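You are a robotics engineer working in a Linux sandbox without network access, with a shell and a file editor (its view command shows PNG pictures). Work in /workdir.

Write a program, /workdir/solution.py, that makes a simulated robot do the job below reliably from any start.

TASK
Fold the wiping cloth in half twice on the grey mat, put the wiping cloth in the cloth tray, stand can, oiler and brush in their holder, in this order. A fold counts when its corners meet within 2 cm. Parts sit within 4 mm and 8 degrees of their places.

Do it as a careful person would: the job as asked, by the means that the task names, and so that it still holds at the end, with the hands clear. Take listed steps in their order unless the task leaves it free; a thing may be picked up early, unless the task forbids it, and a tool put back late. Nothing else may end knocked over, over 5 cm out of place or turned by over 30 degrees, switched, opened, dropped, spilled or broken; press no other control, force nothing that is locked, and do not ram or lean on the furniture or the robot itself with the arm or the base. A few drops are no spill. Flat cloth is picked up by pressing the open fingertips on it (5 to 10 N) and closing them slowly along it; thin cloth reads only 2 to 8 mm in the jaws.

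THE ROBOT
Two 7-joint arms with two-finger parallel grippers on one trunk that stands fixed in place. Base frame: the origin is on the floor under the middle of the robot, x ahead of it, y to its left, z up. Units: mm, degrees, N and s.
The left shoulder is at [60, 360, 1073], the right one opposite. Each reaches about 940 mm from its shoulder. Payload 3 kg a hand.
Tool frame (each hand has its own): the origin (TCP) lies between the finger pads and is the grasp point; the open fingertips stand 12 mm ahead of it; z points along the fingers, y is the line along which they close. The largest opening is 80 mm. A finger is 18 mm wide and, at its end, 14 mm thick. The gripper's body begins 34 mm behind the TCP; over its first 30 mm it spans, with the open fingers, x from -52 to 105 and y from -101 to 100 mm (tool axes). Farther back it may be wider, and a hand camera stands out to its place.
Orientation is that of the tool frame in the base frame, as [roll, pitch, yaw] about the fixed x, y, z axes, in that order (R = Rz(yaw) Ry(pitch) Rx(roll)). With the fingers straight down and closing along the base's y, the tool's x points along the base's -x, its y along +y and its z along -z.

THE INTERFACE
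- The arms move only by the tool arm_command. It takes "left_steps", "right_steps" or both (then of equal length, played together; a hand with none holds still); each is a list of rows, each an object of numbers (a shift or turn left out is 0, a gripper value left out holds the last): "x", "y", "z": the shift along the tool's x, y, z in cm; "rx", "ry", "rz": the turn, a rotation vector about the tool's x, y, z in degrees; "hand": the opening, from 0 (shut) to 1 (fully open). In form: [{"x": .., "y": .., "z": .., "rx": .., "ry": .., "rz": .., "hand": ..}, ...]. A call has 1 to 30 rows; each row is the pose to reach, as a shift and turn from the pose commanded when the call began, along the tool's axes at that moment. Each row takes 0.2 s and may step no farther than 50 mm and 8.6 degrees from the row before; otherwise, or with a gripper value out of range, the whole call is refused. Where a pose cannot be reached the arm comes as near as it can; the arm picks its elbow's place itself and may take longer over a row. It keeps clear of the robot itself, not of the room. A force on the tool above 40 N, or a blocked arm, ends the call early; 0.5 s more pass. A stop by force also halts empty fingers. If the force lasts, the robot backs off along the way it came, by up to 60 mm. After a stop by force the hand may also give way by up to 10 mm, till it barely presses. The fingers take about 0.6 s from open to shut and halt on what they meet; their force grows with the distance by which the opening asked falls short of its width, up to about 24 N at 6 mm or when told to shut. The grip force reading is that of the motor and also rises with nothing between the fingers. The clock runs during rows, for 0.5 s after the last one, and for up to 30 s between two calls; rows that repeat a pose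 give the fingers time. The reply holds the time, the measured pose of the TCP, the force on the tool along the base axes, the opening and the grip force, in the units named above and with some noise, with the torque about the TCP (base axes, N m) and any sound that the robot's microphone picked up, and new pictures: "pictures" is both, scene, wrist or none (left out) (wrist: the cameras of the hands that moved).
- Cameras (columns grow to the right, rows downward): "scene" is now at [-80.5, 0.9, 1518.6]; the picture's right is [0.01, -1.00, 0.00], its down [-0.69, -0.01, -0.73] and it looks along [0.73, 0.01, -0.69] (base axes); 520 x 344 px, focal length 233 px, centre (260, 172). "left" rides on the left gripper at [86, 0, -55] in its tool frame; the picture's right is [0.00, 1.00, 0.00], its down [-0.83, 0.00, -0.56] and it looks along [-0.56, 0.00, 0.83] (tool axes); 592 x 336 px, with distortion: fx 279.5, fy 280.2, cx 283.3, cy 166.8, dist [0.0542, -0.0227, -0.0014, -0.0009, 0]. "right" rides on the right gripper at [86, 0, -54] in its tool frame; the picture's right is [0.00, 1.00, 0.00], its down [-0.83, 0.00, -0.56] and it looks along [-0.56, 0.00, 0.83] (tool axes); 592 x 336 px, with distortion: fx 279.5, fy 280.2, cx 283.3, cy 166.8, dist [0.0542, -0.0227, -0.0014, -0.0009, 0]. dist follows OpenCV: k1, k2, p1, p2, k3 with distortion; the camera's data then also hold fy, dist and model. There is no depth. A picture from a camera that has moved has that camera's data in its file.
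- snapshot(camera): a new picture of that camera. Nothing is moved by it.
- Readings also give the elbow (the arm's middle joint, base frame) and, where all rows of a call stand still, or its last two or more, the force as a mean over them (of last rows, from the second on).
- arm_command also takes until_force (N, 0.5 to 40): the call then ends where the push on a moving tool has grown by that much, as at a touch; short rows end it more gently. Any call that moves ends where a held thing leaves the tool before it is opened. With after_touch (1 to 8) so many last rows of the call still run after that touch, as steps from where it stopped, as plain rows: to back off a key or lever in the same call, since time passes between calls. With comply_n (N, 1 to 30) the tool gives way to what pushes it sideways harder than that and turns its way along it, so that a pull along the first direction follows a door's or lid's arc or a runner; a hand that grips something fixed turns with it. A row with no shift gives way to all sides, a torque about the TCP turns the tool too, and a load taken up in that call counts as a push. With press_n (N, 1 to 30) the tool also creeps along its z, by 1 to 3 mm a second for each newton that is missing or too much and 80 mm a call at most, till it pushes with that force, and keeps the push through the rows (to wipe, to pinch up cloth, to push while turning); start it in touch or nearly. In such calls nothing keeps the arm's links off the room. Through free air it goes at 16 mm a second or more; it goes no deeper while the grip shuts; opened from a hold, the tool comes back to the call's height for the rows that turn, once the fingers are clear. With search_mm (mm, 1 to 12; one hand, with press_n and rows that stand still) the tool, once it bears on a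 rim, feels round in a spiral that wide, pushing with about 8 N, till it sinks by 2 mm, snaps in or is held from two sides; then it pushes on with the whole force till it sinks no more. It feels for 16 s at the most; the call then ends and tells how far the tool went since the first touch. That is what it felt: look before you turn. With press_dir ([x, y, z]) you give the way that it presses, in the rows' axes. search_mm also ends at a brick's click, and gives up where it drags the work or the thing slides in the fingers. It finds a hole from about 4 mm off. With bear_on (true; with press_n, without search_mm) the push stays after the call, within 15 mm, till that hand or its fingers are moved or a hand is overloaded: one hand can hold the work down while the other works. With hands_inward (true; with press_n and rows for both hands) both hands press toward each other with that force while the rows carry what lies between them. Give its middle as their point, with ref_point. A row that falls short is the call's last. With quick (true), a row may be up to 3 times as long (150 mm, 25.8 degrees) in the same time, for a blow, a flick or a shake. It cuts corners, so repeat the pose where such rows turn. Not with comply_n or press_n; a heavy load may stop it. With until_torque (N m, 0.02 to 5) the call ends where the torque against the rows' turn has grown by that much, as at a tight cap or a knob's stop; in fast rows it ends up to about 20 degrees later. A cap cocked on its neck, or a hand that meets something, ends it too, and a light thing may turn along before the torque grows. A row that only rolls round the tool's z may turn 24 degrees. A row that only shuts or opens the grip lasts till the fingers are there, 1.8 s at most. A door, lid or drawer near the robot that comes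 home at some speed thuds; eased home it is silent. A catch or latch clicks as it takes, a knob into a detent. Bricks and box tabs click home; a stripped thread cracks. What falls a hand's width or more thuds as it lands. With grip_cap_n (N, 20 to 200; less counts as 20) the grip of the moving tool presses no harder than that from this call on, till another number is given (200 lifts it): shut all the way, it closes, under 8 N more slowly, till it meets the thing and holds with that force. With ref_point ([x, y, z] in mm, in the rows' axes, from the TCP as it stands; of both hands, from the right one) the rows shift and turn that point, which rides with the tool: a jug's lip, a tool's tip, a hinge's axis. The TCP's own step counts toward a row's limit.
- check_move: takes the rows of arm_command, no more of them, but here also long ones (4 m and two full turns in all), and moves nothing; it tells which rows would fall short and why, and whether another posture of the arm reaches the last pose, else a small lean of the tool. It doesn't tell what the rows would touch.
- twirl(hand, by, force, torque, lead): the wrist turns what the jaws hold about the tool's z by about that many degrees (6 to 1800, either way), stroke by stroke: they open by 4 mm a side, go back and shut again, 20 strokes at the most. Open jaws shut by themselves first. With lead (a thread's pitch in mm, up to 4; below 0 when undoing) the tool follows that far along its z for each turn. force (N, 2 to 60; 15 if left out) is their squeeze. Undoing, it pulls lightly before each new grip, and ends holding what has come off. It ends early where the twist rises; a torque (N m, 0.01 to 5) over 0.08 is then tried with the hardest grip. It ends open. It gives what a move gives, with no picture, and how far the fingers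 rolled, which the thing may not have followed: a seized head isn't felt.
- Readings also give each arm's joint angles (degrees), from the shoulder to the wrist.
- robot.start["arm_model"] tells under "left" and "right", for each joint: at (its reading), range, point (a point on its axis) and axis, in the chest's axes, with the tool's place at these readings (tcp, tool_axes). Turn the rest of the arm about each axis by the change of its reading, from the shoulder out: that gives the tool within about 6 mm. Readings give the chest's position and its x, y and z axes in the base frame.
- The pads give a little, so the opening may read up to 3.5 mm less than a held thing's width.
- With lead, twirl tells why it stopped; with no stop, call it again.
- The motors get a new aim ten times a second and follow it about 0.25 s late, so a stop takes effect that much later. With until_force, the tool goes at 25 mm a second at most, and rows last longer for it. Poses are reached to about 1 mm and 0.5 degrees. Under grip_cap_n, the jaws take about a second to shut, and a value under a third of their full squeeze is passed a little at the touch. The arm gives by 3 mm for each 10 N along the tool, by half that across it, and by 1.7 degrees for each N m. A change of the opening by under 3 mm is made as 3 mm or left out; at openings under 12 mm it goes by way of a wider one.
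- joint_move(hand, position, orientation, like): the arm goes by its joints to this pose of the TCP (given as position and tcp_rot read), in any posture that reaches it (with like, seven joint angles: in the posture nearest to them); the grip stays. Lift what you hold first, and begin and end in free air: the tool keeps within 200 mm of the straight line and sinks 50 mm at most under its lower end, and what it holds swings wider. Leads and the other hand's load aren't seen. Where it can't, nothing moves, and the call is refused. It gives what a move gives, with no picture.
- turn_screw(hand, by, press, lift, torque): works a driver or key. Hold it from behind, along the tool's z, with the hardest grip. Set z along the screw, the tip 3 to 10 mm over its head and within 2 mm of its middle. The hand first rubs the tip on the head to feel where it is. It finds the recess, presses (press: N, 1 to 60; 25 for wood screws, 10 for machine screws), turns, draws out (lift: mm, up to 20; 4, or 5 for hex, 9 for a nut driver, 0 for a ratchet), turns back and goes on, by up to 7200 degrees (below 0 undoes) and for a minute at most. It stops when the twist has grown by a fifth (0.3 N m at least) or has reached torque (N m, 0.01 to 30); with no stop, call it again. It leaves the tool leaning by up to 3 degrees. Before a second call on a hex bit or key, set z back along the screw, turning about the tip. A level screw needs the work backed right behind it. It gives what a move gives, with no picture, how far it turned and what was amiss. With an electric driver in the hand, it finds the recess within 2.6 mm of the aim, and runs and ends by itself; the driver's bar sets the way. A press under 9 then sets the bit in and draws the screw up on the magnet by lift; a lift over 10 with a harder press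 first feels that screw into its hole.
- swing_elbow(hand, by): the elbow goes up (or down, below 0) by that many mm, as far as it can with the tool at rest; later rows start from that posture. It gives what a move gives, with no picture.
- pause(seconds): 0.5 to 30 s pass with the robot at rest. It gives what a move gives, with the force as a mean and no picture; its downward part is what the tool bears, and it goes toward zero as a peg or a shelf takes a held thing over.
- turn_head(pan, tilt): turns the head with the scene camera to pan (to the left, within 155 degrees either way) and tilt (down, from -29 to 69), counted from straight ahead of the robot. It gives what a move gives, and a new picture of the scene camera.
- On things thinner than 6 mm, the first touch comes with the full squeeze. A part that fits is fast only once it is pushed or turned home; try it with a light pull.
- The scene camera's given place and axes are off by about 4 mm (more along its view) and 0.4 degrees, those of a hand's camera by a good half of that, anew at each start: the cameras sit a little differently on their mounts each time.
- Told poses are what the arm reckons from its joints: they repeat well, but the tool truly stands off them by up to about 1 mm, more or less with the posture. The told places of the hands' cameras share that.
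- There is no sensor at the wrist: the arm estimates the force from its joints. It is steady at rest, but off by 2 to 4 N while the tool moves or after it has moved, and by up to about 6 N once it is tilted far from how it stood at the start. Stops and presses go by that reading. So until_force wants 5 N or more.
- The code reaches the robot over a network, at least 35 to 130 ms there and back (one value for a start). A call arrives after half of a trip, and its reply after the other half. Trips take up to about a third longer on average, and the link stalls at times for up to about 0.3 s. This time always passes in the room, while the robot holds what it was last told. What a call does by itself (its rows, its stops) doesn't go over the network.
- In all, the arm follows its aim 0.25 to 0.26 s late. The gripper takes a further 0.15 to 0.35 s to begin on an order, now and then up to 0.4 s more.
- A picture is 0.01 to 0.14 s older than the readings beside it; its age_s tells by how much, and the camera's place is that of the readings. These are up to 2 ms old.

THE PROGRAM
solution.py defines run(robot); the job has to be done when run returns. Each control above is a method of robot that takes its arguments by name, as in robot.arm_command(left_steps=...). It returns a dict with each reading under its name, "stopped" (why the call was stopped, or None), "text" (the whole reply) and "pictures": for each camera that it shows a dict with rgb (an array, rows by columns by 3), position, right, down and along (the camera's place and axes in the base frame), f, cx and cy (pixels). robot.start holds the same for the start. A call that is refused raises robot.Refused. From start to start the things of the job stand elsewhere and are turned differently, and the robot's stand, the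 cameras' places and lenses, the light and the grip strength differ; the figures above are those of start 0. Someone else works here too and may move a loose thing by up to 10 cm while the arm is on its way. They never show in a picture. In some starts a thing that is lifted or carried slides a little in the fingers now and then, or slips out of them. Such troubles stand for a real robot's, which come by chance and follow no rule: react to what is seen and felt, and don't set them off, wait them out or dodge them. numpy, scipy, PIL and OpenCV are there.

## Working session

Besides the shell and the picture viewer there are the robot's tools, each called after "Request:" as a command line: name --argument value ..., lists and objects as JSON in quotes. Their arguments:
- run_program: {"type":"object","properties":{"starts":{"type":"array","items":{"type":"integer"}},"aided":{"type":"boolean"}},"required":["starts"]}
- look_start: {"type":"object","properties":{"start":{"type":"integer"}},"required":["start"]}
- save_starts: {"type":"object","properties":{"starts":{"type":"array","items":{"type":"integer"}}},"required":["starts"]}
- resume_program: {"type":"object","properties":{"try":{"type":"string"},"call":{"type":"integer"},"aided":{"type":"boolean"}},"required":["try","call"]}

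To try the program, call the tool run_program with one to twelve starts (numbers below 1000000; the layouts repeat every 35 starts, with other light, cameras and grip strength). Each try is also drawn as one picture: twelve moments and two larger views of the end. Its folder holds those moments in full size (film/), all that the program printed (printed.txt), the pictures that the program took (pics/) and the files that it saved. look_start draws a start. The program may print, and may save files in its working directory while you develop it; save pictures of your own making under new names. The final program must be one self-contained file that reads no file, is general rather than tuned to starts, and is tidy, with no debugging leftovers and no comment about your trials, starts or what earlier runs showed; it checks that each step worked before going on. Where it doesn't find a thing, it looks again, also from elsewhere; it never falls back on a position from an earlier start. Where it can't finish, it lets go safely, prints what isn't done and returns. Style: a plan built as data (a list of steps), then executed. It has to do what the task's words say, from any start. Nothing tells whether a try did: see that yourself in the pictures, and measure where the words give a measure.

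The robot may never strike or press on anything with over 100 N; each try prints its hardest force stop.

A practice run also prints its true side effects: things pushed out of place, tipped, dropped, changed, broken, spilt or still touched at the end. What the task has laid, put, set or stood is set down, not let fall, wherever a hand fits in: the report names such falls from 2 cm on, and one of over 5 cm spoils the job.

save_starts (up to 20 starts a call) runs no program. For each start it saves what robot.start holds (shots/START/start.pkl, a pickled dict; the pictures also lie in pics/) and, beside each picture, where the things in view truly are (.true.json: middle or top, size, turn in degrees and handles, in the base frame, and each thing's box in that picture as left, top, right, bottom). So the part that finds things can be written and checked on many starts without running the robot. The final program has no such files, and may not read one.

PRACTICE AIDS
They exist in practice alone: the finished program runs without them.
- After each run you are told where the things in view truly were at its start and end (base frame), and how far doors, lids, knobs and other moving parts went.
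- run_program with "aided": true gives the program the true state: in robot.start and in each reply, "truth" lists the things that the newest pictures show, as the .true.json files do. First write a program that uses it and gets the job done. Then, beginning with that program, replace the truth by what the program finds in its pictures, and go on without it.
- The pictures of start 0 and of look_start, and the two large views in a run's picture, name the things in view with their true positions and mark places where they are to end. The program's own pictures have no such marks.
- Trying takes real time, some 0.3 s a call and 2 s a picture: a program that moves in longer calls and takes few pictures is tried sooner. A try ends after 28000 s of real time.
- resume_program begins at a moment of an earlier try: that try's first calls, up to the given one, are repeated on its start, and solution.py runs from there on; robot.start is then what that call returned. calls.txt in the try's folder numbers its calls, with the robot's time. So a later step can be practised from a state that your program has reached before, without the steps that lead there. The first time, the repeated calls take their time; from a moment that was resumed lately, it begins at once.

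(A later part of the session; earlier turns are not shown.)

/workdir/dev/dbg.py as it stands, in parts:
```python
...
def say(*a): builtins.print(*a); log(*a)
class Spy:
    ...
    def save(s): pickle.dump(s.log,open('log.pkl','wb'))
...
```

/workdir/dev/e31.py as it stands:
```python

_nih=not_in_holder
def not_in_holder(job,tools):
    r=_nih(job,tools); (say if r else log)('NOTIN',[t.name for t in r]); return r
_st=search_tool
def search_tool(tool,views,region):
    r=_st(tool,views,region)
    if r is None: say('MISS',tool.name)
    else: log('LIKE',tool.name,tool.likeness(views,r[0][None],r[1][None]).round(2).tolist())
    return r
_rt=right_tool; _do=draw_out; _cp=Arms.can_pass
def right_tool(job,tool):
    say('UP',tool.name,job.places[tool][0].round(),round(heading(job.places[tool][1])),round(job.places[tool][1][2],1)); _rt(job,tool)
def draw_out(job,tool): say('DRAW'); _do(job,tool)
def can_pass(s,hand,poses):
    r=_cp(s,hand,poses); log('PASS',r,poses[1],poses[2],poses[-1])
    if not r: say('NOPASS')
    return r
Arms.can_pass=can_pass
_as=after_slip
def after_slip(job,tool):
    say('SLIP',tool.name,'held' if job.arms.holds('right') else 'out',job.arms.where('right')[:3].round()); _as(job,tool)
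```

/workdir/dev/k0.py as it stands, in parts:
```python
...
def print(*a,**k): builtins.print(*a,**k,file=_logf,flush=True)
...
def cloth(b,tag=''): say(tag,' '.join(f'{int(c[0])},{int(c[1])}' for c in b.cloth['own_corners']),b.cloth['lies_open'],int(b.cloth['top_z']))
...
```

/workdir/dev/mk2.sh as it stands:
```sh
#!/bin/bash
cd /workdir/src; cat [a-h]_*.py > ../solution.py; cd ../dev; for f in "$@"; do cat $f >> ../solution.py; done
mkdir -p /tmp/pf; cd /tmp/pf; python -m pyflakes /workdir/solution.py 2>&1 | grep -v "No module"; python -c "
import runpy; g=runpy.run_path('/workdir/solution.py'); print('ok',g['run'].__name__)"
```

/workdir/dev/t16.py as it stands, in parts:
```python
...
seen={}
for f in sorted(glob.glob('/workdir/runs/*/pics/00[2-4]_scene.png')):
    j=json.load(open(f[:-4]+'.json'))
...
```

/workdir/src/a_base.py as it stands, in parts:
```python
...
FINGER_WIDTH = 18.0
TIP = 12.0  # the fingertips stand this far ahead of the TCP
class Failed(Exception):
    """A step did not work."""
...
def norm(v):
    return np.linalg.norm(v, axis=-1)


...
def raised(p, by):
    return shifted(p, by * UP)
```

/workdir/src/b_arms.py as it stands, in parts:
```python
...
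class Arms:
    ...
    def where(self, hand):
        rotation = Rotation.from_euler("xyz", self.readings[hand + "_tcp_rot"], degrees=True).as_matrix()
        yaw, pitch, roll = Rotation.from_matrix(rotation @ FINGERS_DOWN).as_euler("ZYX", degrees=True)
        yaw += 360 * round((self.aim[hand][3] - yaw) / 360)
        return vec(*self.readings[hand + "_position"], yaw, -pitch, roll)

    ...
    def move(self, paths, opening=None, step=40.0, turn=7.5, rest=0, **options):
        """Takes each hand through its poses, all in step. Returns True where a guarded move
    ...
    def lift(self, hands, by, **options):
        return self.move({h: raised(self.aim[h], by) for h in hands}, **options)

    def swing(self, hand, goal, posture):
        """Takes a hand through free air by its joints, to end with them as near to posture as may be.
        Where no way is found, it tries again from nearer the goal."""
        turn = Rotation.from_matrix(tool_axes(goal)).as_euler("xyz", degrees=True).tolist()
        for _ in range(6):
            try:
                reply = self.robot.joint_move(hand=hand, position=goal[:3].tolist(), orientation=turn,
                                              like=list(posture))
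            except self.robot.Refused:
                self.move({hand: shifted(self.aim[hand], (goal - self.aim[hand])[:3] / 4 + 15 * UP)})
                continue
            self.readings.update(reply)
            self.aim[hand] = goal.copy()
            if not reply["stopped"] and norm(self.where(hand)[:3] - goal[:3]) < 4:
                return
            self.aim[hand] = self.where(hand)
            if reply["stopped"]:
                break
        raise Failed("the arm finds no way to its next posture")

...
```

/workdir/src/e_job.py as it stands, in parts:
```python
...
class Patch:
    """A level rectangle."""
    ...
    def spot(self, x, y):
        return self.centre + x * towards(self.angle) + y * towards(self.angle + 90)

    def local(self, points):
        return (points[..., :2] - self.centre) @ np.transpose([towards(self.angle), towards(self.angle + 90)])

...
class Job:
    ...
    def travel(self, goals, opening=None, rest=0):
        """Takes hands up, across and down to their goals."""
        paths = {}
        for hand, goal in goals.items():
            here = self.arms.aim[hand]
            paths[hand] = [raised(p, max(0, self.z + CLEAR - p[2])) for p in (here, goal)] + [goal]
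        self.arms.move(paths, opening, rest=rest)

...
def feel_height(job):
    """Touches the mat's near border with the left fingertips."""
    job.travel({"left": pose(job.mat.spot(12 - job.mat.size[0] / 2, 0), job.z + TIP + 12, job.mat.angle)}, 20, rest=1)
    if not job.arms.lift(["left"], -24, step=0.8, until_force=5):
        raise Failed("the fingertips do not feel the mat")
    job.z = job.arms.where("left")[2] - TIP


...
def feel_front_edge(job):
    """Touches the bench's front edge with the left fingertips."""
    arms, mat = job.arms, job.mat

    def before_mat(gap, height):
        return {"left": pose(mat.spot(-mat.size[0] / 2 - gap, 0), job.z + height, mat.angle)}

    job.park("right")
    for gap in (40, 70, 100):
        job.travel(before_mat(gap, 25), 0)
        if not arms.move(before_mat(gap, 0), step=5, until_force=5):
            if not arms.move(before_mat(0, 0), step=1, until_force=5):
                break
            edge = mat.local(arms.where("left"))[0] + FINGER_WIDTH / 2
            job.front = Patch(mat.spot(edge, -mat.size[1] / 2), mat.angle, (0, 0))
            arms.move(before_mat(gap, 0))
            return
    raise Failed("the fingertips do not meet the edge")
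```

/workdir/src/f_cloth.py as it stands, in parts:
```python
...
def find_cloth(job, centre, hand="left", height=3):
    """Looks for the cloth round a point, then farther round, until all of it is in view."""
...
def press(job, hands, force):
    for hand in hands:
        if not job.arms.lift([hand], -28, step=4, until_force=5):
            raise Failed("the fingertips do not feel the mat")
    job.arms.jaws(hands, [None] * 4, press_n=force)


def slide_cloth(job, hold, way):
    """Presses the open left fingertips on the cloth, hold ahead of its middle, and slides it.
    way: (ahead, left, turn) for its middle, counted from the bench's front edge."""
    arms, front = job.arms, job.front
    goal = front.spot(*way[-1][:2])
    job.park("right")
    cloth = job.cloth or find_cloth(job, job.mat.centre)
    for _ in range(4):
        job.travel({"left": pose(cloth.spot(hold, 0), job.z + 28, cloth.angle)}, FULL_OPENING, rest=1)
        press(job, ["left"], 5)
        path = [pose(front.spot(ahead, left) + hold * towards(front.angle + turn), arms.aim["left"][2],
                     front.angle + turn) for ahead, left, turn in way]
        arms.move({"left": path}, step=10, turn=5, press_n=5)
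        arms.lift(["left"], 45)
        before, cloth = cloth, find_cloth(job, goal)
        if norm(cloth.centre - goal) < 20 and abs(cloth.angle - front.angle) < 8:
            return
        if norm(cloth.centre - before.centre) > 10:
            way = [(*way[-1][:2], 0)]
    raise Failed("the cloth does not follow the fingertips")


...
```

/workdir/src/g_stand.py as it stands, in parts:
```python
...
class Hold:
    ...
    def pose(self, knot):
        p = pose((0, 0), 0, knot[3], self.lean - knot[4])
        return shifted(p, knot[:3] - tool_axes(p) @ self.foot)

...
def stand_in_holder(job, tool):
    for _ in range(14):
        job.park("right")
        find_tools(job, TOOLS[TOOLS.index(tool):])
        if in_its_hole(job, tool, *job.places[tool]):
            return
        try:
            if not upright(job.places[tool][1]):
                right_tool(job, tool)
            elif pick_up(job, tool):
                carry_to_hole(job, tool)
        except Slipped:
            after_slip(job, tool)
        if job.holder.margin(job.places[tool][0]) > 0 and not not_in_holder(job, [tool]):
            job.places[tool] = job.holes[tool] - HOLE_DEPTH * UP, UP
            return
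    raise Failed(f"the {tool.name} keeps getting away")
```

```bash
cd /workdir/runs; for s in 115 118 123; do echo == $s; awk 'NR>=112{printf "%s%s ", (NR%20==0? NR":":""), substr($4,1,1)=="a"?"a":substr($4,1,2)}' 060_start$s/calls.txt; echo; ls 060_start$s/pics | grep png | tr '\n' ' ' | sed 's/_right.png//g; s/_left.png/L/g; s/_scene.png/S/g; s/.* 139 //'; echo; done
python - <<'EOF'
from PIL import Image, ImageDraw
import glob
fs=[f for f in sorted(glob.glob('060_start123/pics/*_right.png')) if int(f.split('/')[-1][:3])>=144]
print(len(fs))
W,H=222,126; C=9
im=Image.new('RGB',(W*C,H*((len(fs)+C-1)//C)))
for i,f in enumerate(fs):
    t=Image.open(f).resize((W,H),Image.LANCZOS); ImageDraw.Draw(t).text((3,3),f.split('/')[-1][:3],fill='yellow'); im.paste(t,(i%C*W,i//C*H))
im.save('/tmp/v4.png')
EOF
```

```text
== 115
sn a a a a tu a a 120:a a a jo a sn jo tu a sn a sn a sn a sn a a sn a 140:a a sn a a sn a a a a a a sn a sn jo a sn a sn 160:a sn a sn a a sn a a a a a a jo a sn a sn a sn 180:a sn a a sn a a a sn a a sn a a a a a a sn a 200:sn jo a sn a sn a sn a sn a a sn a a a sn a a a 220:a a jo a sn a sn a sn a sn a a sn a a a sn a a 240:sn a a a a a a sn a sn a sn a sn a sn jo 
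000L 000 000S 003S 005L 008L 010L 014L 017L 025 028 030 033 035 048L 057L 060L 061 081L 090L 098L 102L 103 115L 117S 119 128L 136L 140 146S 155 158S 160 162 164 167 170 174 178 185 187 191 193 195 198 201 211 213 215 217 221 225 228 236 238 241 243 245 248 251 255 264 266 268 270 273 277 281 288 290 292 294 296 
== 118
jo tu a sn a sn a sn 120:a sn a a sn a a a sn a a sn a a a a a a sn a 140:sn jo a sn a sn a sn a sn a a sn a a a sn a a sn 160:a a a a a a sn a sn jo a sn a sn a sn a sn a a 180:sn a a a sn a a a a a jo a sn a sn a sn a sn a 200:a sn a a a sn a a sn a a a a a a sn a sn a sn 220:a sn a sn jo 
142S 144 146 148 151 154 158 162 169 171 175 177 179 182 185 189 192 200 202 205 208 210 212 215 220 228 230 232 235 238 242 245 253 255 257 259 261 
== 123
jo tu a sn a sn a sn 120:a sn a a sn a a a sn a a a a a jo a sn a sn a 140:sn a sn a a sn a a a sn a a sn a a a a a a sn 160:a sn jo a sn a sn a sn a sn a a sn a a a a a a 180:a a jo a sn a sn a sn a sn a a sn a a a a a a 200:a a jo a sn a sn a sn a a sn a a sn a a a a a 220:a jo a sn a sn a sn jo ch a a a a a jo a sn a sn 240:a sn jo a a a a a a jo a sn a sn a sn jo ch a a 260:a a a a a a a jo a sn a sn a sn jo ch a a a a 280:a a a a a jo a sn a sn a sn a sn a a sn a a a 300:a a a a jo a sn a sn a sn jo ch a a a a a a a 320:a a jo a sn a sn a sn jo ch a a a a a a a a a 340:a jo a sn a sn a sn a sn a a sn a a a a a a a 360:a jo a sn a sn a sn a sn a a sn a a a a a a a 380:a jo a sn a sn a sn a sn a a sn a a a sn a a sn 400:a a a a a a sn a sn jo a sn a sn a sn a sn a a 420:sn a a a sn a a sn a a a a a a sn a sn a sn a 440:sn a sn jo 
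142S 144 146 148 151 154 158 167 169 172 175 178 182 185 193 195 198 201 203 205 208 220 223 225 227 230 242 244 246 250 253 263 265 267 278 280 282 293 295 297 312 315 317 332 334 336 338 341 352 354 356 371 373 376 392 394 396 398 401 413 415 417 419 422 433 436 438 440 443 447 450 457 459 463 465 467 469 472 476 479 486 488 490 492 495 
84
```

View /tmp/v4.png

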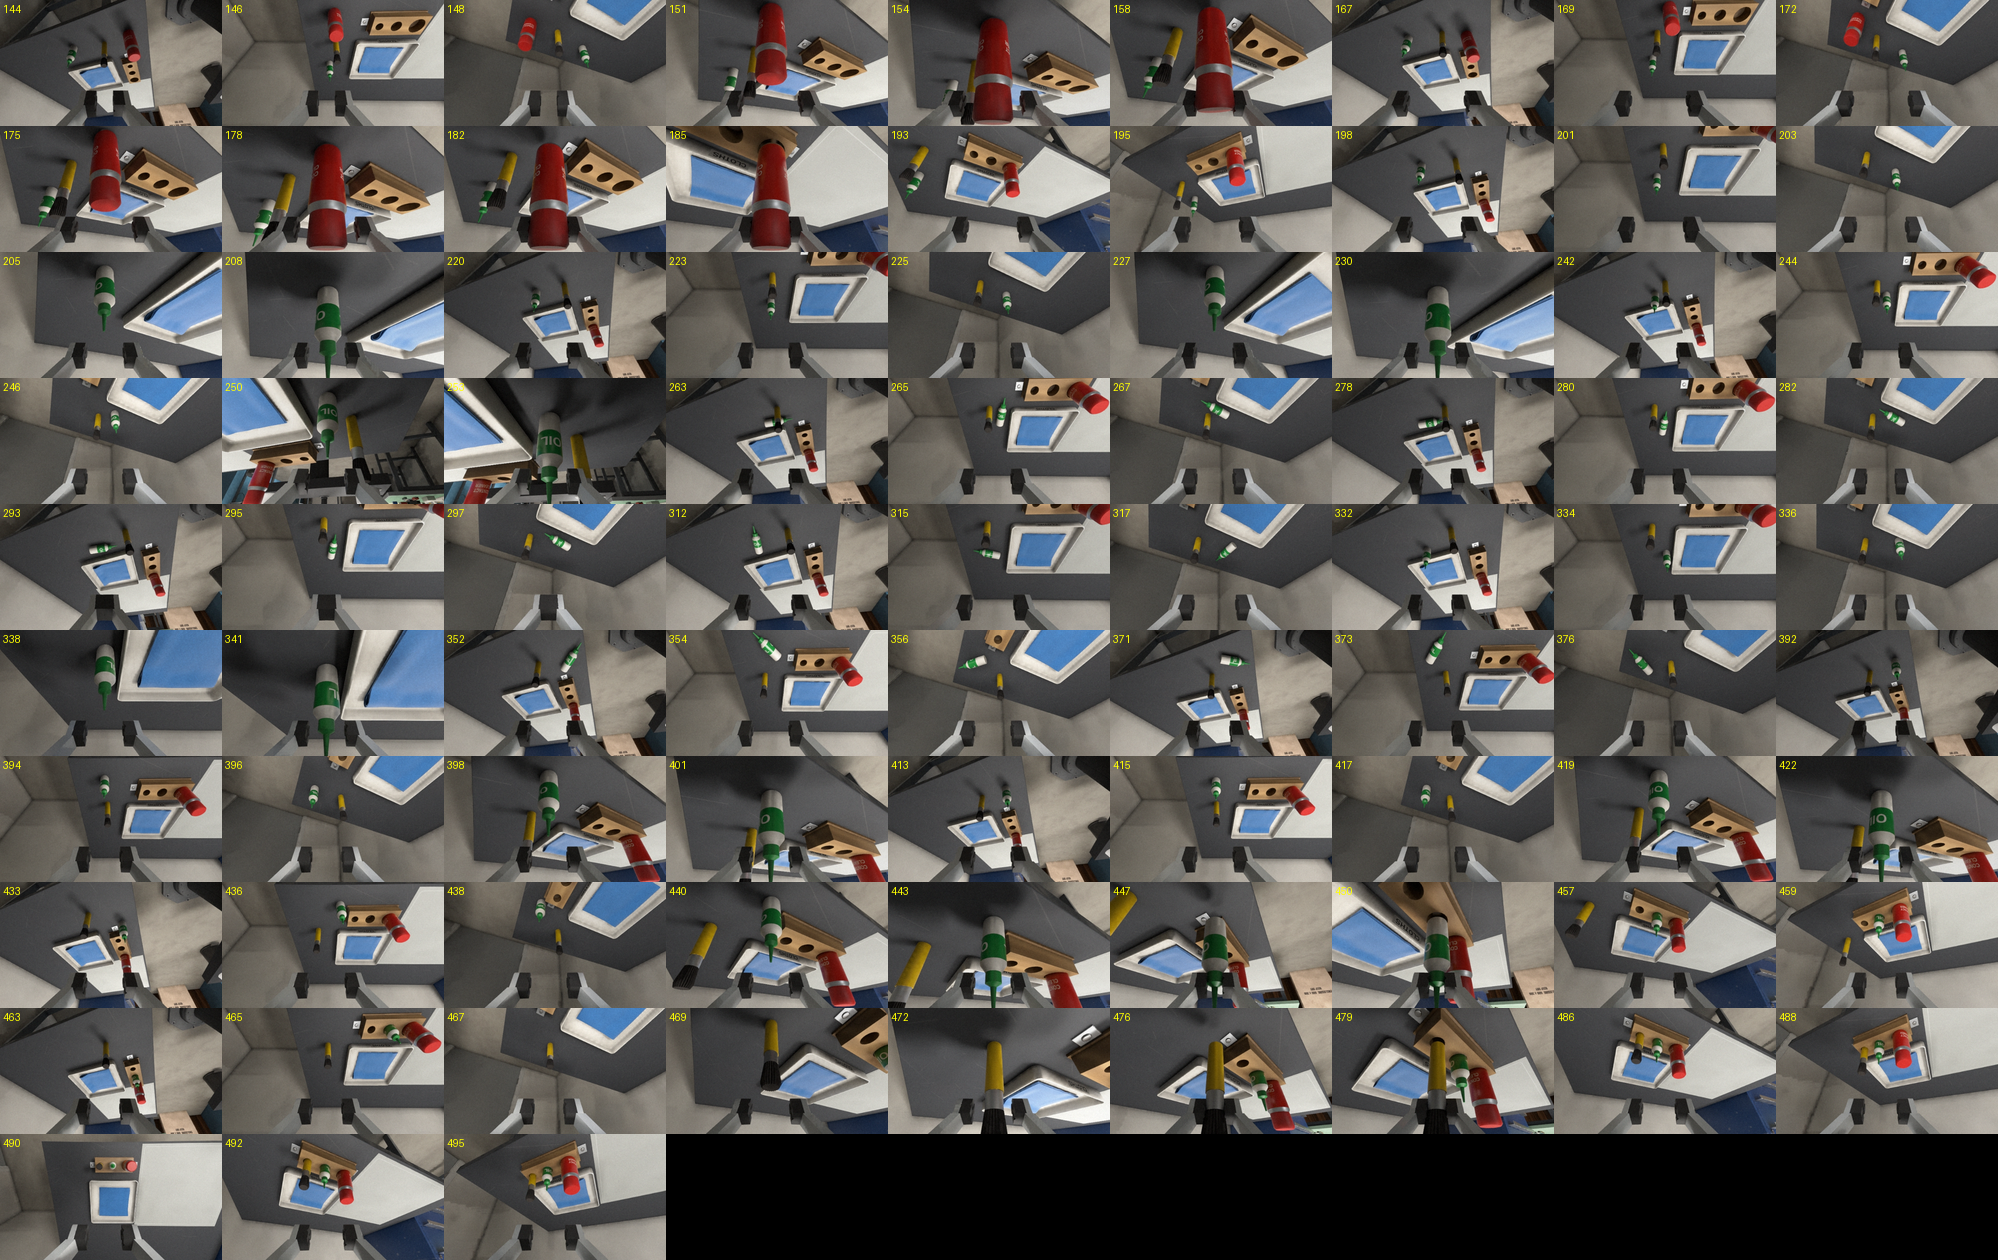

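```bash
cd /workdir; cp solution.py dev/clean_059.py; cd dev; ./mk2.sh dbg.py e31.py
```

```text
ok run
```

Request:
run_program --starts '[123,115]' --aided true

```text
start 123: the program ran to its end; ended at 470 s after 204 calls; force stops 0; side effects: none; picture: runs/061_start123/film.png
truly, at the start (base frame, mm): wiping cloth middle [765.0, 195.0, 742.0], its own corners [[604.0, 327.0, 741.0], [633.0, 33.0, 741.0], [926.0, 79.0, 741.0], [899.0, 343.0, 741.0]], 95% lying open; grey mat top [760.0, 200.0, 740.0], turned -90.0 degrees; cloth tray top [818.0, -135.0, 744.0], turned -90.0 degrees; cleaner can middle [618.0, -330.0, 802.0], turned -64.0 degrees; oiler middle [836.0, -343.0, 792.0], turned -87.0 degrees; dusting brush middle [713.0, -321.0, 799.0], turned -115.0 degrees
truly, at the end (base frame, mm): wiping cloth middle [818.0, -132.0, 748.0], its own corners [[742.0, -196.0, 747.0], [739.0, -198.0, 749.0], [741.0, -196.0, 750.0], [749.0, -197.0, 745.0]], 26% lying open; grey mat top [760.0, 200.0, 740.0], turned -90.0 degrees; cloth tray top [818.0, -135.0, 744.0], turned -90.0 degrees; cleaner can middle [641.0, -83.0, 808.0], turned -65.0 degrees; oiler middle [641.0, -143.0, 798.0], turned -58.0 degrees; dusting brush middle [642.0, -192.0, 805.0], turned -100.0 degrees
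fold 4 fold 7 put  11 [551.  -15.4]

start 115: the program ran to its end; ended at 250 s after 118 calls; force stops 0; side effects: none; picture: runs/061_start115/film.png
truly, at the start (base frame, mm): wiping cloth middle [765.0, 195.0, 742.0], its own corners [[604.0, 327.0, 741.0], [633.0, 33.0, 741.0], [926.0, 79.0, 741.0], [899.0, 343.0, 741.0]], 95% lying open; grey mat top [760.0, 200.0, 740.0], turned -90.0 degrees; cloth tray top [818.0, -135.0, 744.0], turned -90.0 degrees; cleaner can middle [596.0, -272.0, 802.0], turned -82.0 degrees; oiler middle [614.0, -340.0, 792.0], turned -60.0 degrees; dusting brush middle [753.0, -283.0, 799.0], turned -121.0 degrees; cloth tray middle [818.0, -135.0, 755.0], turned -90.0 degrees
truly, at the end (base frame, mm): wiping cloth middle [784.0, 63.0, 748.0], its own corners [[719.0, 191.0, 743.0], [693.0, -23.0, 753.0], [695.0, -20.0, 741.0], [722.0, 193.0, 741.0]], 36% lying open; grey mat top [760.0, 200.0, 740.0], turned -90.0 degrees; cloth tray top [818.0, -135.0, 744.0], turned -90.0 degrees; cleaner can middle [596.0, -272.0, 802.0], turned -82.0 degrees; oiler middle [614.0, -340.0, 792.0], turned -60.0 degrees; dusting brush middle [753.0, -283.0, 799.0], turned -121.0 degrees
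ERROR fold the cloth in half again Failed('cannot take the cloth by its end')
fold 5 [550.1 -15.2]
```

```bash
cd /workdir/runs; grep -v "taken\|   fit" 061_start115/log.txt | sed -n '/STEP turn the cloth/,$p' | grep -v "travel\|picture\|>lift t=.*slide\|slide_cloth>lift" | sed 's/stopped in row.*/STOP/' | cut -c1-200 | head -60; python - <<'EOF'
from PIL import Image, ImageDraw
import glob
fs=[f for f in sorted(glob.glob('061_start115/pics/*_left.png')) if int(f.split('/')[-1][:3])>=75]
W,H=444,252; C=4
im=Image.new('RGB',(W*C,H*((len(fs)+C-1)//C)))
for i,f in enumerate(fs):
    t=Image.open(f).resize((W,H),Image.LANCZOS); ImageDraw.Draw(t).text((3,3),f.split('/')[-1][:3],fill='yellow'); im.paste(t,(i%C*W,i//C*H))
im.save('/tmp/v5.png')
EOF
```

```text
STEP turn the cloth for the second fold
[64] press>lift t=147.7  | l [666.9 160.8 762.    0.5  -0.2  -0.1] F[-0.6, -1.5, 5.1] e=174 o=80.0 g=0.1 STOP
[65] slide_cloth>press>jaws t=149.2  | l [667.7 160.6 762.3   0.5  -0.2  -0.1] F[-1.1, -1.8, 5.1] e=174 o=80.0 g=0.1 
[66] slide_cloth t=154.8  | l [679.1  78.9 754.6  89.8  -0.1  -0.1] F[2.8, 1.2, 4.6] e=142 o=79.8 g=0.1 
CLOTH [539.8 221.5 602.7 -64.4 740.8 -10.1 689.2 236.7] [147.9 272.4] 12.6 TRUE [544 220 743 610 -54 747 606 -38 741 547 221 741]
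[71] press>lift t=166.2  | l [643.9  95.6 754.8  12.6  -0.    0.2] F[1.2, 2.0, 5.3] e=170 o=80.0 g=0.1 STOP
[72] slide_cloth>press>jaws t=167.6  | l [643.8  95.6 754.8  12.6  -0.    0.2] F[1.4, 1.9, 5.2] e=170 o=80.0 g=0.1 
[73] slide_cloth t=169.2  | l [679.   79.3 754.6  -0.   -0.   -0.1] F[0.4, 0.8, 4.3] e=144 o=80.0 g=0.0 
CLOTH [558.8 215.4 602.6 -61.7 744.7 -12.4 706.2 238.6] [149.2 267.2] 10.7 TRUE [560 214 743 606 -56 747 606 -35 741 563 216 741]
[78] press>lift t=179.0  | l [653.5  94.6 754.7  10.7  -0.1  -0. ] F[1.3, -1.1, 6.1] e=164 o=80.0 g=0.1 STOP
[79] slide_cloth>press>jaws t=180.4  | l [652.6  95.1 755.   10.7  -0.1  -0. ] F[1.3, -0.2, 4.9] e=165 o=80.0 g=0.1 
[80] slide_cloth t=181.8  | l [679.6  78.5 754.6   0.1   0.3   0.1] F[-1.9, 1.6, 4.8] e=143 o=79.8 g=0.0 
CLOTH [577.3 214.8 602.6 -60.6 748.5 -22.3 725.2 229.7] [149.3 264.8] 7.1 TRUE [578 213 743 606 -56 747 607 -35 741 581 215 741]
STEP fold the cloth in half again
OVER 339.9 526.7 [578 213 743 606 -56 747 607 -35 741 581 215 741]
[85] press>lift t=191.5  | l [611.   83.9 755.6   6.8  -0.2  -0.1] F[0.9, -0.4, 4.0] e=184 o=80.0 g=0.0 STOP
[86] slide_cloth>press>jaws t=192.9  | l [610.7  84.  755.3   6.8  -0.2  -0.1] F[1.8, -0.9, 6.6] e=184 o=80.0 g=0.2 
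[87] take_near_end>slide_cloth t=196.4  | l [741.8  79.8 755.4   0.2  -0.    0.1] F[0.4, -1.9, 6.2] e=92 o=80.0 g=0.0 
CLOTH [722.6 218.3 695.8 -28.6 841.9 -32.5 870.6 205.2] [147.2 243.9] -5.3 TRUE [722 216 743 691 -24 753 693 -20 741 725 218 741]
OVER 220.6 526.7 [722 216 743 691 -24 753 693 -20 741 725 218 741]
[92] press>lift t=206.2  | l [730.3  95.5 755.4  -5.3  -0.1  -0.1] F[-1.9, 0.2, 7.1] e=109 o=80.0 g=0.1 STOP
[93] slide_cloth>press>jaws t=207.6  | l [730.3  95.6 756.5  -5.3  -0.1  -0.2] F[-1.4, 0.3, 4.8] e=110 o=80.0 g=0.2 
[94] take_near_end>slide_cloth t=208.7  | l [742.   78.5 755.5  -0.1  -0.2   0.2] F[1.1, 1.3, 4.4] e=91 o=80.0 g=0.1 
CLOTH [721.8 217.3 697.5 -28.2 842.8 -32.4 870.6 205.4] [147.3 243.1] -5.0 TRUE [721 215 743 693 -24 753 694 -19 741 724 217 741]
OVER 220.1 526.7 [721 215 743 693 -24 753 694 -19 741 724 217 741]
[99] press>lift t=218.5  | l [732.2  95.5 755.7  -4.9  -0.1   0.1] F[0.1, 2.2, 5.6] e=108 o=80.0 g=0.0 STOP
[100] slide_cloth>press>jaws t=219.9  | l [731.3  95.5 755.6  -4.9  -0.1   0.2] F[1.0, 1.8, 4.2] e=108 o=80.0 g=0.0 
[101] take_near_end>slide_cloth t=220.9  | l [741.4  79.  755.6  -0.1   0.3   0.1] F[1.9, -0.2, 6.5] e=94 o=80.0 g=0.1 
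CLOTH [721.2 204.4 700.9 -28.  844.8 -32.7 870.1 200.5] [146.5 233.9] -4.1 TRUE [719 202 743 694 -24 754 695 -20 741 722 204 741]
OVER 219.3 526.7 [719 202 743 694 -24 754 695 -20 741 722 204 741]
[106] press>lift t=230.7  | l [732.2  89.8 755.8  -4.   -0.1  -0.2] F[1.0, 0.3, 3.2] e=106 o=80.0 g=0.0 STOP
[107] slide_cloth>press>jaws t=232.1  | l [732.3  89.8 755.5  -4.   -0.1  -0.2] F[0.6, 0.6, 5.0] e=106 o=80.0 g=0.1 
[108] take_near_end>slide_cloth t=233.1  | l [741.7  79.1 755.3  -0.2  -0.   -0.1] F[-1.4, -0.6, 4.7] e=92 o=80.0 g=0.2 
CLOTH [723.4 195.4 699.7 -27.8 844.5 -33.  872.7 197.7] [147.  228.4] -4.2 TRUE [720 193 743 694 -23 753 695 -20 741 723 195 741]
OVER 218.2 526.7 [720 193 743 694 -23 753 695 -20 741 723 195 741]
[113] press>lift t=242.9  | l [733.9  85.  755.5  -4.2   0.1  -0.1] F[1.3, -0.3, 5.9] e=103 o=80.0 g=0.0 STOP
[114] slide_cloth>press>jaws t=244.3  | l [733.7  85.1 756.6  -4.2   0.1  -0.1] F[0.9, -0.8, 4.2] e=104 o=80.0 g=0.1 
[115] take_near_end>slide_cloth t=245.2  | l [741.7  79.7 756.6  -0.   -0.   -0.1] F[1.1, 1.1, 3.4] e=94 o=80.0 g=0.1 
CLOTH [723.4 194.2 700.  -27.5 846.4 -32.9 872.7 198.4] [147.8 227.8] -3.9 TRUE [719 191 743 693 -23 753 695 -20 741 722 193 741]
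Traceback (most recent call last):
  File "solution.py", line 1543, in run
    log('STEP',name); step(job,*details)
                      ~~~~^^^^^^^^^^^^^^
  File "solution.py", line 964, in fold_by_end
    middle = take_near_end(job, length, 2, places, splays)
  File "solution.py", line 957, in take_near_end
    raise Failed("cannot take the cloth by its end")
<run_path>.Failed: cannot take the cloth by its end

ERROR fold the cloth in half again Failed('cannot take the cloth by its end')
fold 5 [550.1 -15.2]
```

View /tmp/v5.png

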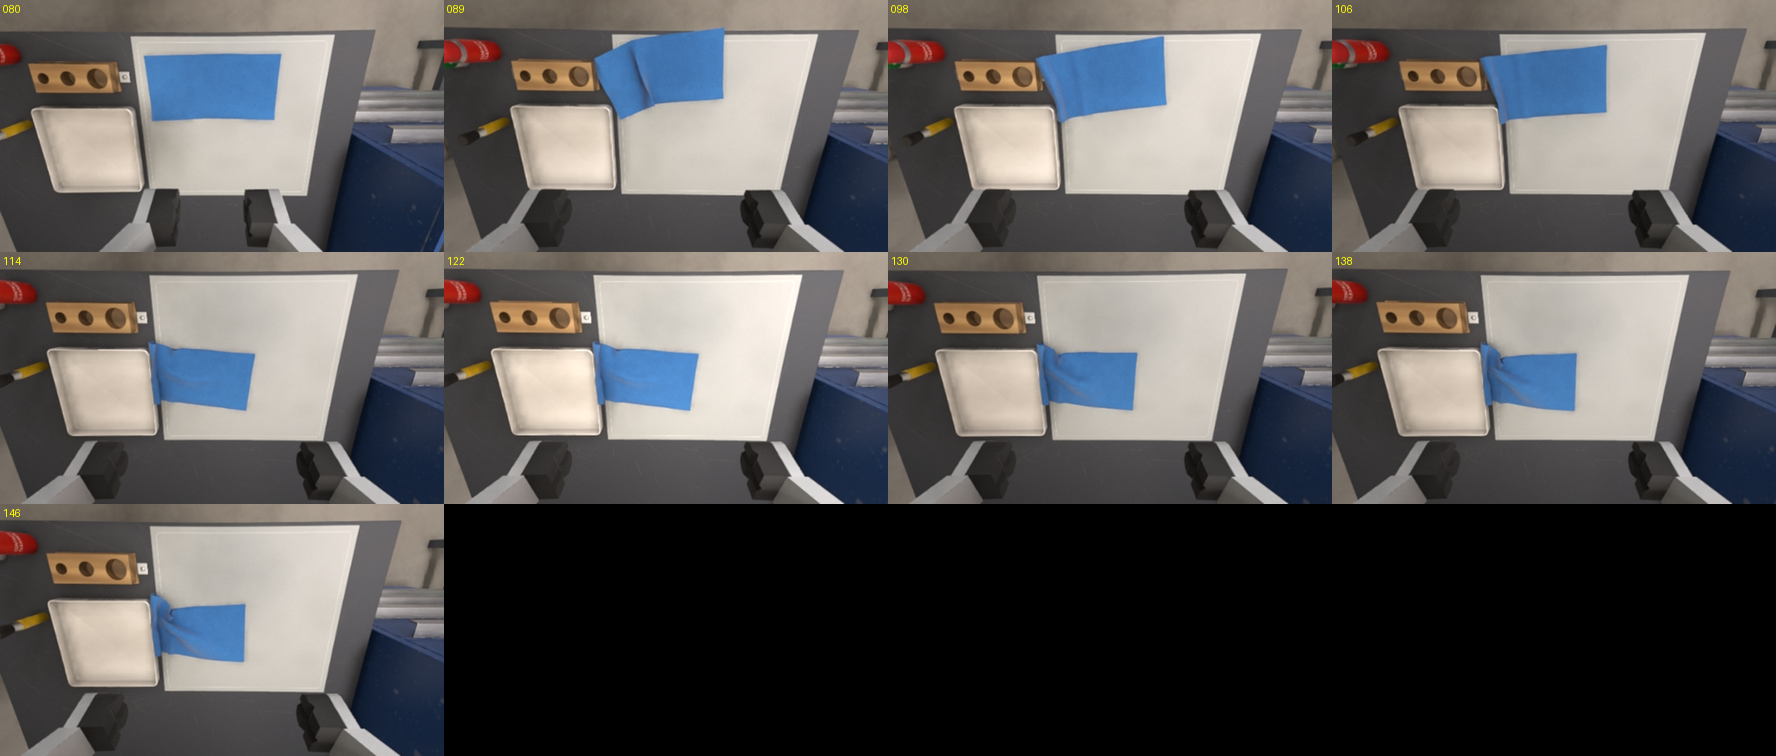

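```bash
cd /workdir/runs; python - <<'EOF'
import glob,re,collections,numpy as np
H=collections.defaultdict(list)
for f in sorted(glob.glob('039*/log.txt')+glob.glob('0[4-6]*/log.txt')):
    step=''
    for l in open(f):
        if l.startswith('STEP'): step=l[5:].strip()
        m=re.match(r'\[\d+\] (\S*press>jaws|feel_height>lift|\S*>feel_height>lift)',l)
        if m and 'draw_out' not in l:
            for h,p in re.findall(r'\| (\w) \[([^\]]*)\]',l):
                H[step+' '+m.group(1)[-22:]].append((float(p.split()[2]),f.split('/')[0]))
for k,v in H.items():
    z=np.array([a for a,_ in v]); print(k,len(z),np.percentile(z,[0,5,50,95,100]).round(1),[x for x in v if x[0]>np.median(z)+2.5][:8])
EOF
grep -h "insert>lift\|insert t=\|>insert " 056_start8*/log.txt | sed 's/stopped in row.*/STOP/' | cut -c1-150 | head -8; grep -h "feel_front_edge" 056_start87/log.txt | sed 's/stopped in row.*/STOP/' | cut -c1-150
```

```text
square the cloth to the mat slide_cloth>press>jaws 79 [752.8 753.1 753.7 754.2 754.3] []
fold the cloth in half inch_middle>press>jaws 158 [753.1 753.4 753.9 754.6 755. ] []
turn the cloth for the second fold slide_cloth>press>jaws 81 [753.5 753.9 754.4 754.9 762.3] [(762.3, '061_start115')]
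put the cloth in the tray slide_cloth>press>jaws 79 [755.3 755.8 756.4 757.  757.5] []
fold the cloth in half again slide_cloth>press>jaws 13 [754.2 754.3 754.8 756.5 756.6] []
feel the bench's height feel_height>lift 4 [752.1 752.1 752.3 754.  754.3] []
measure the mat feel_height>lift 79 [751.4 751.6 752.3 752.7 752.9] []
[128] carry_to_hole>insert t=315.9  | r [641.6 -83.8 893.3  29.9  20.1   0.2] F[0.5, -1.4, 1.3] e=252 o=34.3 g=41.8 
[130] carry_to_hole>insert t=317.3  | r [641.5 -84.6 890.5  30.   19.7  -0.2] F[2.8, 1.3, 0.0] e=251 o=34.3 g=41.8 
[131] carry_to_hole>insert t=318.9  | r [642.3 -83.9 880.3  30.   19.8  -0.1] F[1.8, -0.6, -0.6] e=246 o=34.3 g=41.5 
[132] carry_to_hole>insert t=321.5  | r [642.1 -84.1 857.   30.1  20.2  -0.3] F[1.6, 0.1, 1.0] e=235 o=34.3 g=41.8 STOP
[156] carry_to_hole>insert t=373.6  | r [ 641.9 -144.1  867.4   60.    18.9    0.1] F[1.2, -0.7, 2.5] e=240 o=14.6 g=39.0 
[158] carry_to_hole>insert t=375.2  | r [ 641.9 -144.3  864.3   60.    18.9    0.1] F[2.9, -0.9, 1.7] e=239 o=14.6 g=39.0 
[159] carry_to_hole>insert t=376.7  | r [ 642.1 -144.6  854.4   59.9   18.9    0.1] F[0.3, -0.3, 1.3] e=233 o=14.6 g=38.8 
[160] carry_to_hole>insert t=379.4  | r [ 641.2 -144.3  830.3   60.1   19.    -0.4] F[0.9, -0.2, 2.4] e=221 o=14.6 g=39.5 STOP
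[30] feel_front_edge>park>swing t=72.7  
[31] feel_front_edge>travel t=76.1  | l [517.3 198.5 765.7   0.1  -0.   -0.1] F[0.0, -0.4, 1.7] e=246 o=0.0 g=33.7 
[32] feel_front_edge t=77.7  | l [517.5 198.9 740.6   0.1  -0.    0. ] F[1.3, 0.8, 1.5] e=229 o=0.0 g=33.0 
[33] feel_front_edge t=82.5  | l [538.5 198.8 740.5   0.1   0.1  -0.1] F[0.3, 1.4, 0.6] e=222 o=0.0 g=33.1 
[34] feel_front_edge t=84.5  | l [541.3 198.8 740.9   0.1   0.1  -0.1] F[-0.9, 0.9, -0.7] e=222 o=0.0 g=33.5 STOP
[35] feel_front_edge t=85.3  | l [517.7 198.6 740.2   0.1  -0.2   0.3] F[1.4, 0.4, 1.1] e=229 o=0.0 g=33.5 
```

```bash
cd /workdir; python - <<'EOF'
def sub(p,a,b):
    s=open('src/'+p).read(); assert s.count(a)==1,(p,a); open('src/'+p,'w').write(s.replace(a,b))
sub('b_arms.py','''    def swing(self, hand, goal, posture):''','''    def touch(self, hand, goal, step):
        """Moves a hand toward goal until it meets something, and returns its pose there, or None.
        As the force reading drifts, a touch counts only where a further push gains no ground."""
        met = None
        while self.move({hand: goal}, step=step, until_force=5):
            if met is not None and norm((self.where(hand) - met)[:3]) < 2.5:
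                return met
            met = self.where(hand)
        return None

    def swing(self, hand, goal, posture):''')
sub('e_job.py','''    if not job.arms.lift(["left"], -24, step=0.8, until_force=5):
        raise Failed("the fingertips do not feel the mat")
    job.z = job.arms.where("left")[2] - TIP
''','''    met = job.arms.touch("left", raised(job.arms.aim["left"], -24), 0.8)
    if met is None:
        raise Failed("the fingertips do not feel the mat")
    job.z = met[2] - TIP
''')
sub('e_job.py','''        return {"left": pose(mat.spot(-mat.size[0] / 2 - gap, 0), job.z + height, mat.angle)}
''','''        return pose(mat.spot(-mat.size[0] / 2 - gap, 0), job.z + height, mat.angle)
''')
sub('e_job.py','''        job.travel(before_mat(gap, 25), 0)
        if not arms.move(before_mat(gap, 0), step=5, until_force=5):
            if not arms.move(before_mat(0, 0), step=1, until_force=5):
                break
            edge = mat.local(arms.where("left"))[0] + FINGER_WIDTH / 2
            job.front = Patch(mat.spot(edge, -mat.size[1] / 2), mat.angle, (0, 0))
            arms.move(before_mat(gap, 0))
            return
''','''        job.travel({"left": before_mat(gap, 25)}, 0)
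        if not arms.move({"left": before_mat(gap, 0)}, step=5, until_force=5):
            met = arms.touch("left", before_mat(0, 0), 1)
            if met is None:
                break
            job.front = Patch(mat.spot(mat.local(met)[0] + FINGER_WIDTH / 2, -mat.size[1] / 2), mat.angle, (0, 0))
            arms.move({"left": before_mat(gap, 0)})
            return
''')
sub('f_cloth.py','''        if not job.arms.lift([hand], -28, step=4, until_force=5):
            raise Failed("the fingertips do not feel the mat")
''','''        if job.arms.touch(hand, raised(job.arms.aim[hand], -28), 4) is None:
            raise Failed("the fingertips meet nothing to press on")
''')
sub('f_cloth.py','''        before, cloth = cloth, find_cloth(job, goal)
        if norm(cloth.centre - goal) < 20 and abs(cloth.angle - front.angle) < 8:
            return
        if norm(cloth.centre - before.centre) > 10:
            way = [(*way[-1][:2], 0)]
''','''        cloth = find_cloth(job, goal)
        if way[-1][2] and cloth.size[0] < cloth.size[1]:
            continue  # the strip still lies crosswise
        if norm(cloth.centre - goal) < 20 and abs(cloth.angle - front.angle) < 8:
            return
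        way = [(*way[-1][:2], 0)]
''')
sub('g_stand.py','for _ in range(14):','for _ in range(20):')
EOF
cd dev; cat > e36.py <<'EOF'

UPTO=9
_pr=press; _n=[0]
def press(job,hands,force):
    if len(hands)==1: _n[0]+=1
    if _n[0]==2 and job.cloth.size[0]<200 and len(hands)==1:
        say('FAKE'); job.arms.lift(hands,-6,rest=2); mv=job.arms.move
        def late(paths,**k):
            job.arms.move=mv; p=paths['left']; cut=1+int(abs(job.robot.start['head pan, tilt'][0])*10)%2
            mid=p[cut-1]+0.6*(p[cut]-p[cut-1]); mv({'left':[*p[:cut],mid]},step=10,turn=5); _pr(job,hands,force)
            z=job.arms.aim['left'][2]; return mv({'left':[pose(q,z,*q[3:]) for q in p[cut:]]},**k)
        job.arms.move=late
    else: _pr(job,hands,force)
EOF
./mk2.sh dbg.py e31.py e36.py
```

```text
ok run
```

Request:
run_program --starts '[115,99,3,4]' --aided true

```text
start 115: the program ran to its end; ended at 320 s after 151 calls; force stops 0; side effects: none; picture: runs/062_start115/film.png
truly, at the start (base frame, mm): wiping cloth middle [765.0, 195.0, 742.0], its own corners [[604.0, 327.0, 741.0], [633.0, 33.0, 741.0], [926.0, 79.0, 741.0], [899.0, 343.0, 741.0]], 95% lying open; grey mat top [760.0, 200.0, 740.0], turned -90.0 degrees; cloth tray top [818.0, -135.0, 744.0], turned -90.0 degrees; cleaner can middle [596.0, -272.0, 802.0], turned -82.0 degrees; oiler middle [614.0, -340.0, 792.0], turned -60.0 degrees; dusting brush middle [753.0, -283.0, 799.0], turned -121.0 degrees; cloth tray middle [818.0, -135.0, 755.0], turned -90.0 degrees
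truly, at the end (base frame, mm): wiping cloth middle [603.0, 74.0, 743.0], its own corners [[674.0, 1.0, 744.0], [675.0, 1.0, 743.0], [675.0, 7.0, 741.0], [669.0, 4.0, 746.0]], 27% lying open; grey mat top [760.0, 200.0, 740.0], turned -90.0 degrees; cloth tray top [818.0, -135.0, 744.0], turned -90.0 degrees; cleaner can middle [596.0, -272.0, 802.0], turned -82.0 degrees; oiler middle [614.0, -340.0, 792.0], turned -60.0 degrees; dusting brush middle [753.0, -283.0, 799.0], turned -121.0 degrees
ERROR put the cloth in the tray Failed('cannot take the cloth by its end')
fold 5 fold 7 [550.  -15.2]

start 99: the program ran to its end; ended at 316 s after 129 calls; force stops 0; side effects: none; picture: runs/062_start99/film.png
truly, at the start (base frame, mm): wiping cloth middle [765.0, 195.0, 742.0], its own corners [[604.0, 327.0, 741.0], [633.0, 33.0, 741.0], [926.0, 79.0, 741.0], [899.0, 343.0, 741.0]], 95% lying open; grey mat top [760.0, 200.0, 740.0], turned -90.0 degrees; cloth tray top [818.0, -135.0, 744.0], turned -90.0 degrees; cleaner can middle [642.0, -325.0, 802.0], turned -125.0 degrees; oiler middle [708.0, -314.0, 792.0], turned -101.0 degrees; dusting brush middle [866.0, -308.0, 799.0], turned -97.0 degrees; cloth tray middle [818.0, -135.0, 755.0], turned -90.0 degrees
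truly, at the end (base frame, mm): wiping cloth middle [818.0, -136.0, 748.0], its own corners [[750.0, -206.0, 747.0], [744.0, -207.0, 749.0], [745.0, -205.0, 750.0], [753.0, -204.0, 745.0]], 25% lying open; grey mat top [760.0, 200.0, 740.0], turned -90.0 degrees; cloth tray top [818.0, -135.0, 744.0], turned -90.0 degrees; cleaner can middle [642.0, -325.0, 802.0], turned -125.0 degrees; oiler middle [708.0, -314.0, 792.0], turned -101.0 degrees; dusting brush middle [866.0, -308.0, 799.0], turned -97.0 degrees
FAKE
fold 5 fold 6 put  10 [549.9 -15.4]

start 3: the program ran to its end; ended at 317 s after 144 calls; force stops 0; side effects: none; picture: runs/062_start3/film.png
truly, at the start (base frame, mm): wiping cloth middle [765.0, 195.0, 742.0], its own corners [[604.0, 327.0, 741.0], [633.0, 33.0, 741.0], [926.0, 79.0, 741.0], [899.0, 343.0, 741.0]], 95% lying open; grey mat top [760.0, 200.0, 740.0], turned -90.0 degrees; cloth tray top [818.0, -135.0, 744.0], turned -90.0 degrees; cleaner can middle [596.0, -336.0, 802.0], turned -70.0 degrees; oiler middle [828.0, -326.0, 792.0], turned -91.0 degrees; dusting brush middle [704.0, -327.0, 799.0], turned -98.0 degrees; cloth tray middle [818.0, -135.0, 755.0], turned -90.0 degrees
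truly, at the end (base frame, mm): wiping cloth middle [679.0, 82.0, 743.0], its own corners [[550.0, 0.0, 743.0], [798.0, 0.0, 743.0], [797.0, 2.0, 741.0], [547.0, 5.0, 741.0]], 47% lying open; grey mat top [760.0, 200.0, 740.0], turned -90.0 degrees; cloth tray top [818.0, -135.0, 744.0], turned -90.0 degrees; cleaner can middle [596.0, -336.0, 802.0], turned -70.0 degrees; oiler middle [828.0, -326.0, 792.0], turned -91.0 degrees; dusting brush middle [704.0, -327.0, 799.0], turned -98.0 degrees
FAKE
shut_on_overhang False [(13.7, 0.0), (13.9, 0.0)]
shut_on_overhang False [(14.2, 0.0), (13.9, 0.0)]
ERROR fold the cloth in half again Failed('cannot take the cloth by its end')
fold 6 [550.  -15.7]

start 4: the program ran to its end; ended at 335 s after 138 calls; force stops 0; side effects: none; picture: runs/062_start4/film.png
truly, at the start (base frame, mm): wiping cloth middle [765.0, 195.0, 742.0], its own corners [[604.0, 327.0, 741.0], [633.0, 33.0, 741.0], [926.0, 79.0, 741.0], [899.0, 343.0, 741.0]], 95% lying open; grey mat top [760.0, 200.0, 740.0], turned -90.0 degrees; cloth tray top [818.0, -135.0, 744.0], turned -90.0 degrees; cleaner can middle [586.0, -308.0, 802.0], turned -89.0 degrees; oiler middle [734.0, -287.0, 792.0], turned -116.0 degrees; dusting brush middle [706.0, -337.0, 799.0], turned -56.0 degrees; cloth tray middle [818.0, -135.0, 755.0], turned -90.0 degrees
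truly, at the end (base frame, mm): wiping cloth middle [818.0, -136.0, 748.0], its own corners [[749.0, -203.0, 747.0], [743.0, -207.0, 752.0], [744.0, -206.0, 754.0], [752.0, -203.0, 745.0]], 26% lying open; grey mat top [760.0, 200.0, 740.0], turned -90.0 degrees; cloth tray top [818.0, -135.0, 744.0], turned -90.0 degrees; cleaner can middle [586.0, -308.0, 802.0], turned -89.0 degrees; oiler middle [734.0, -287.0, 792.0], turned -116.0 degrees; dusting brush middle [706.0, -337.0, 799.0], turned -56.0 degrees
FAKE
fold 6 fold 7 put  12 [549.7 -15. ]
```

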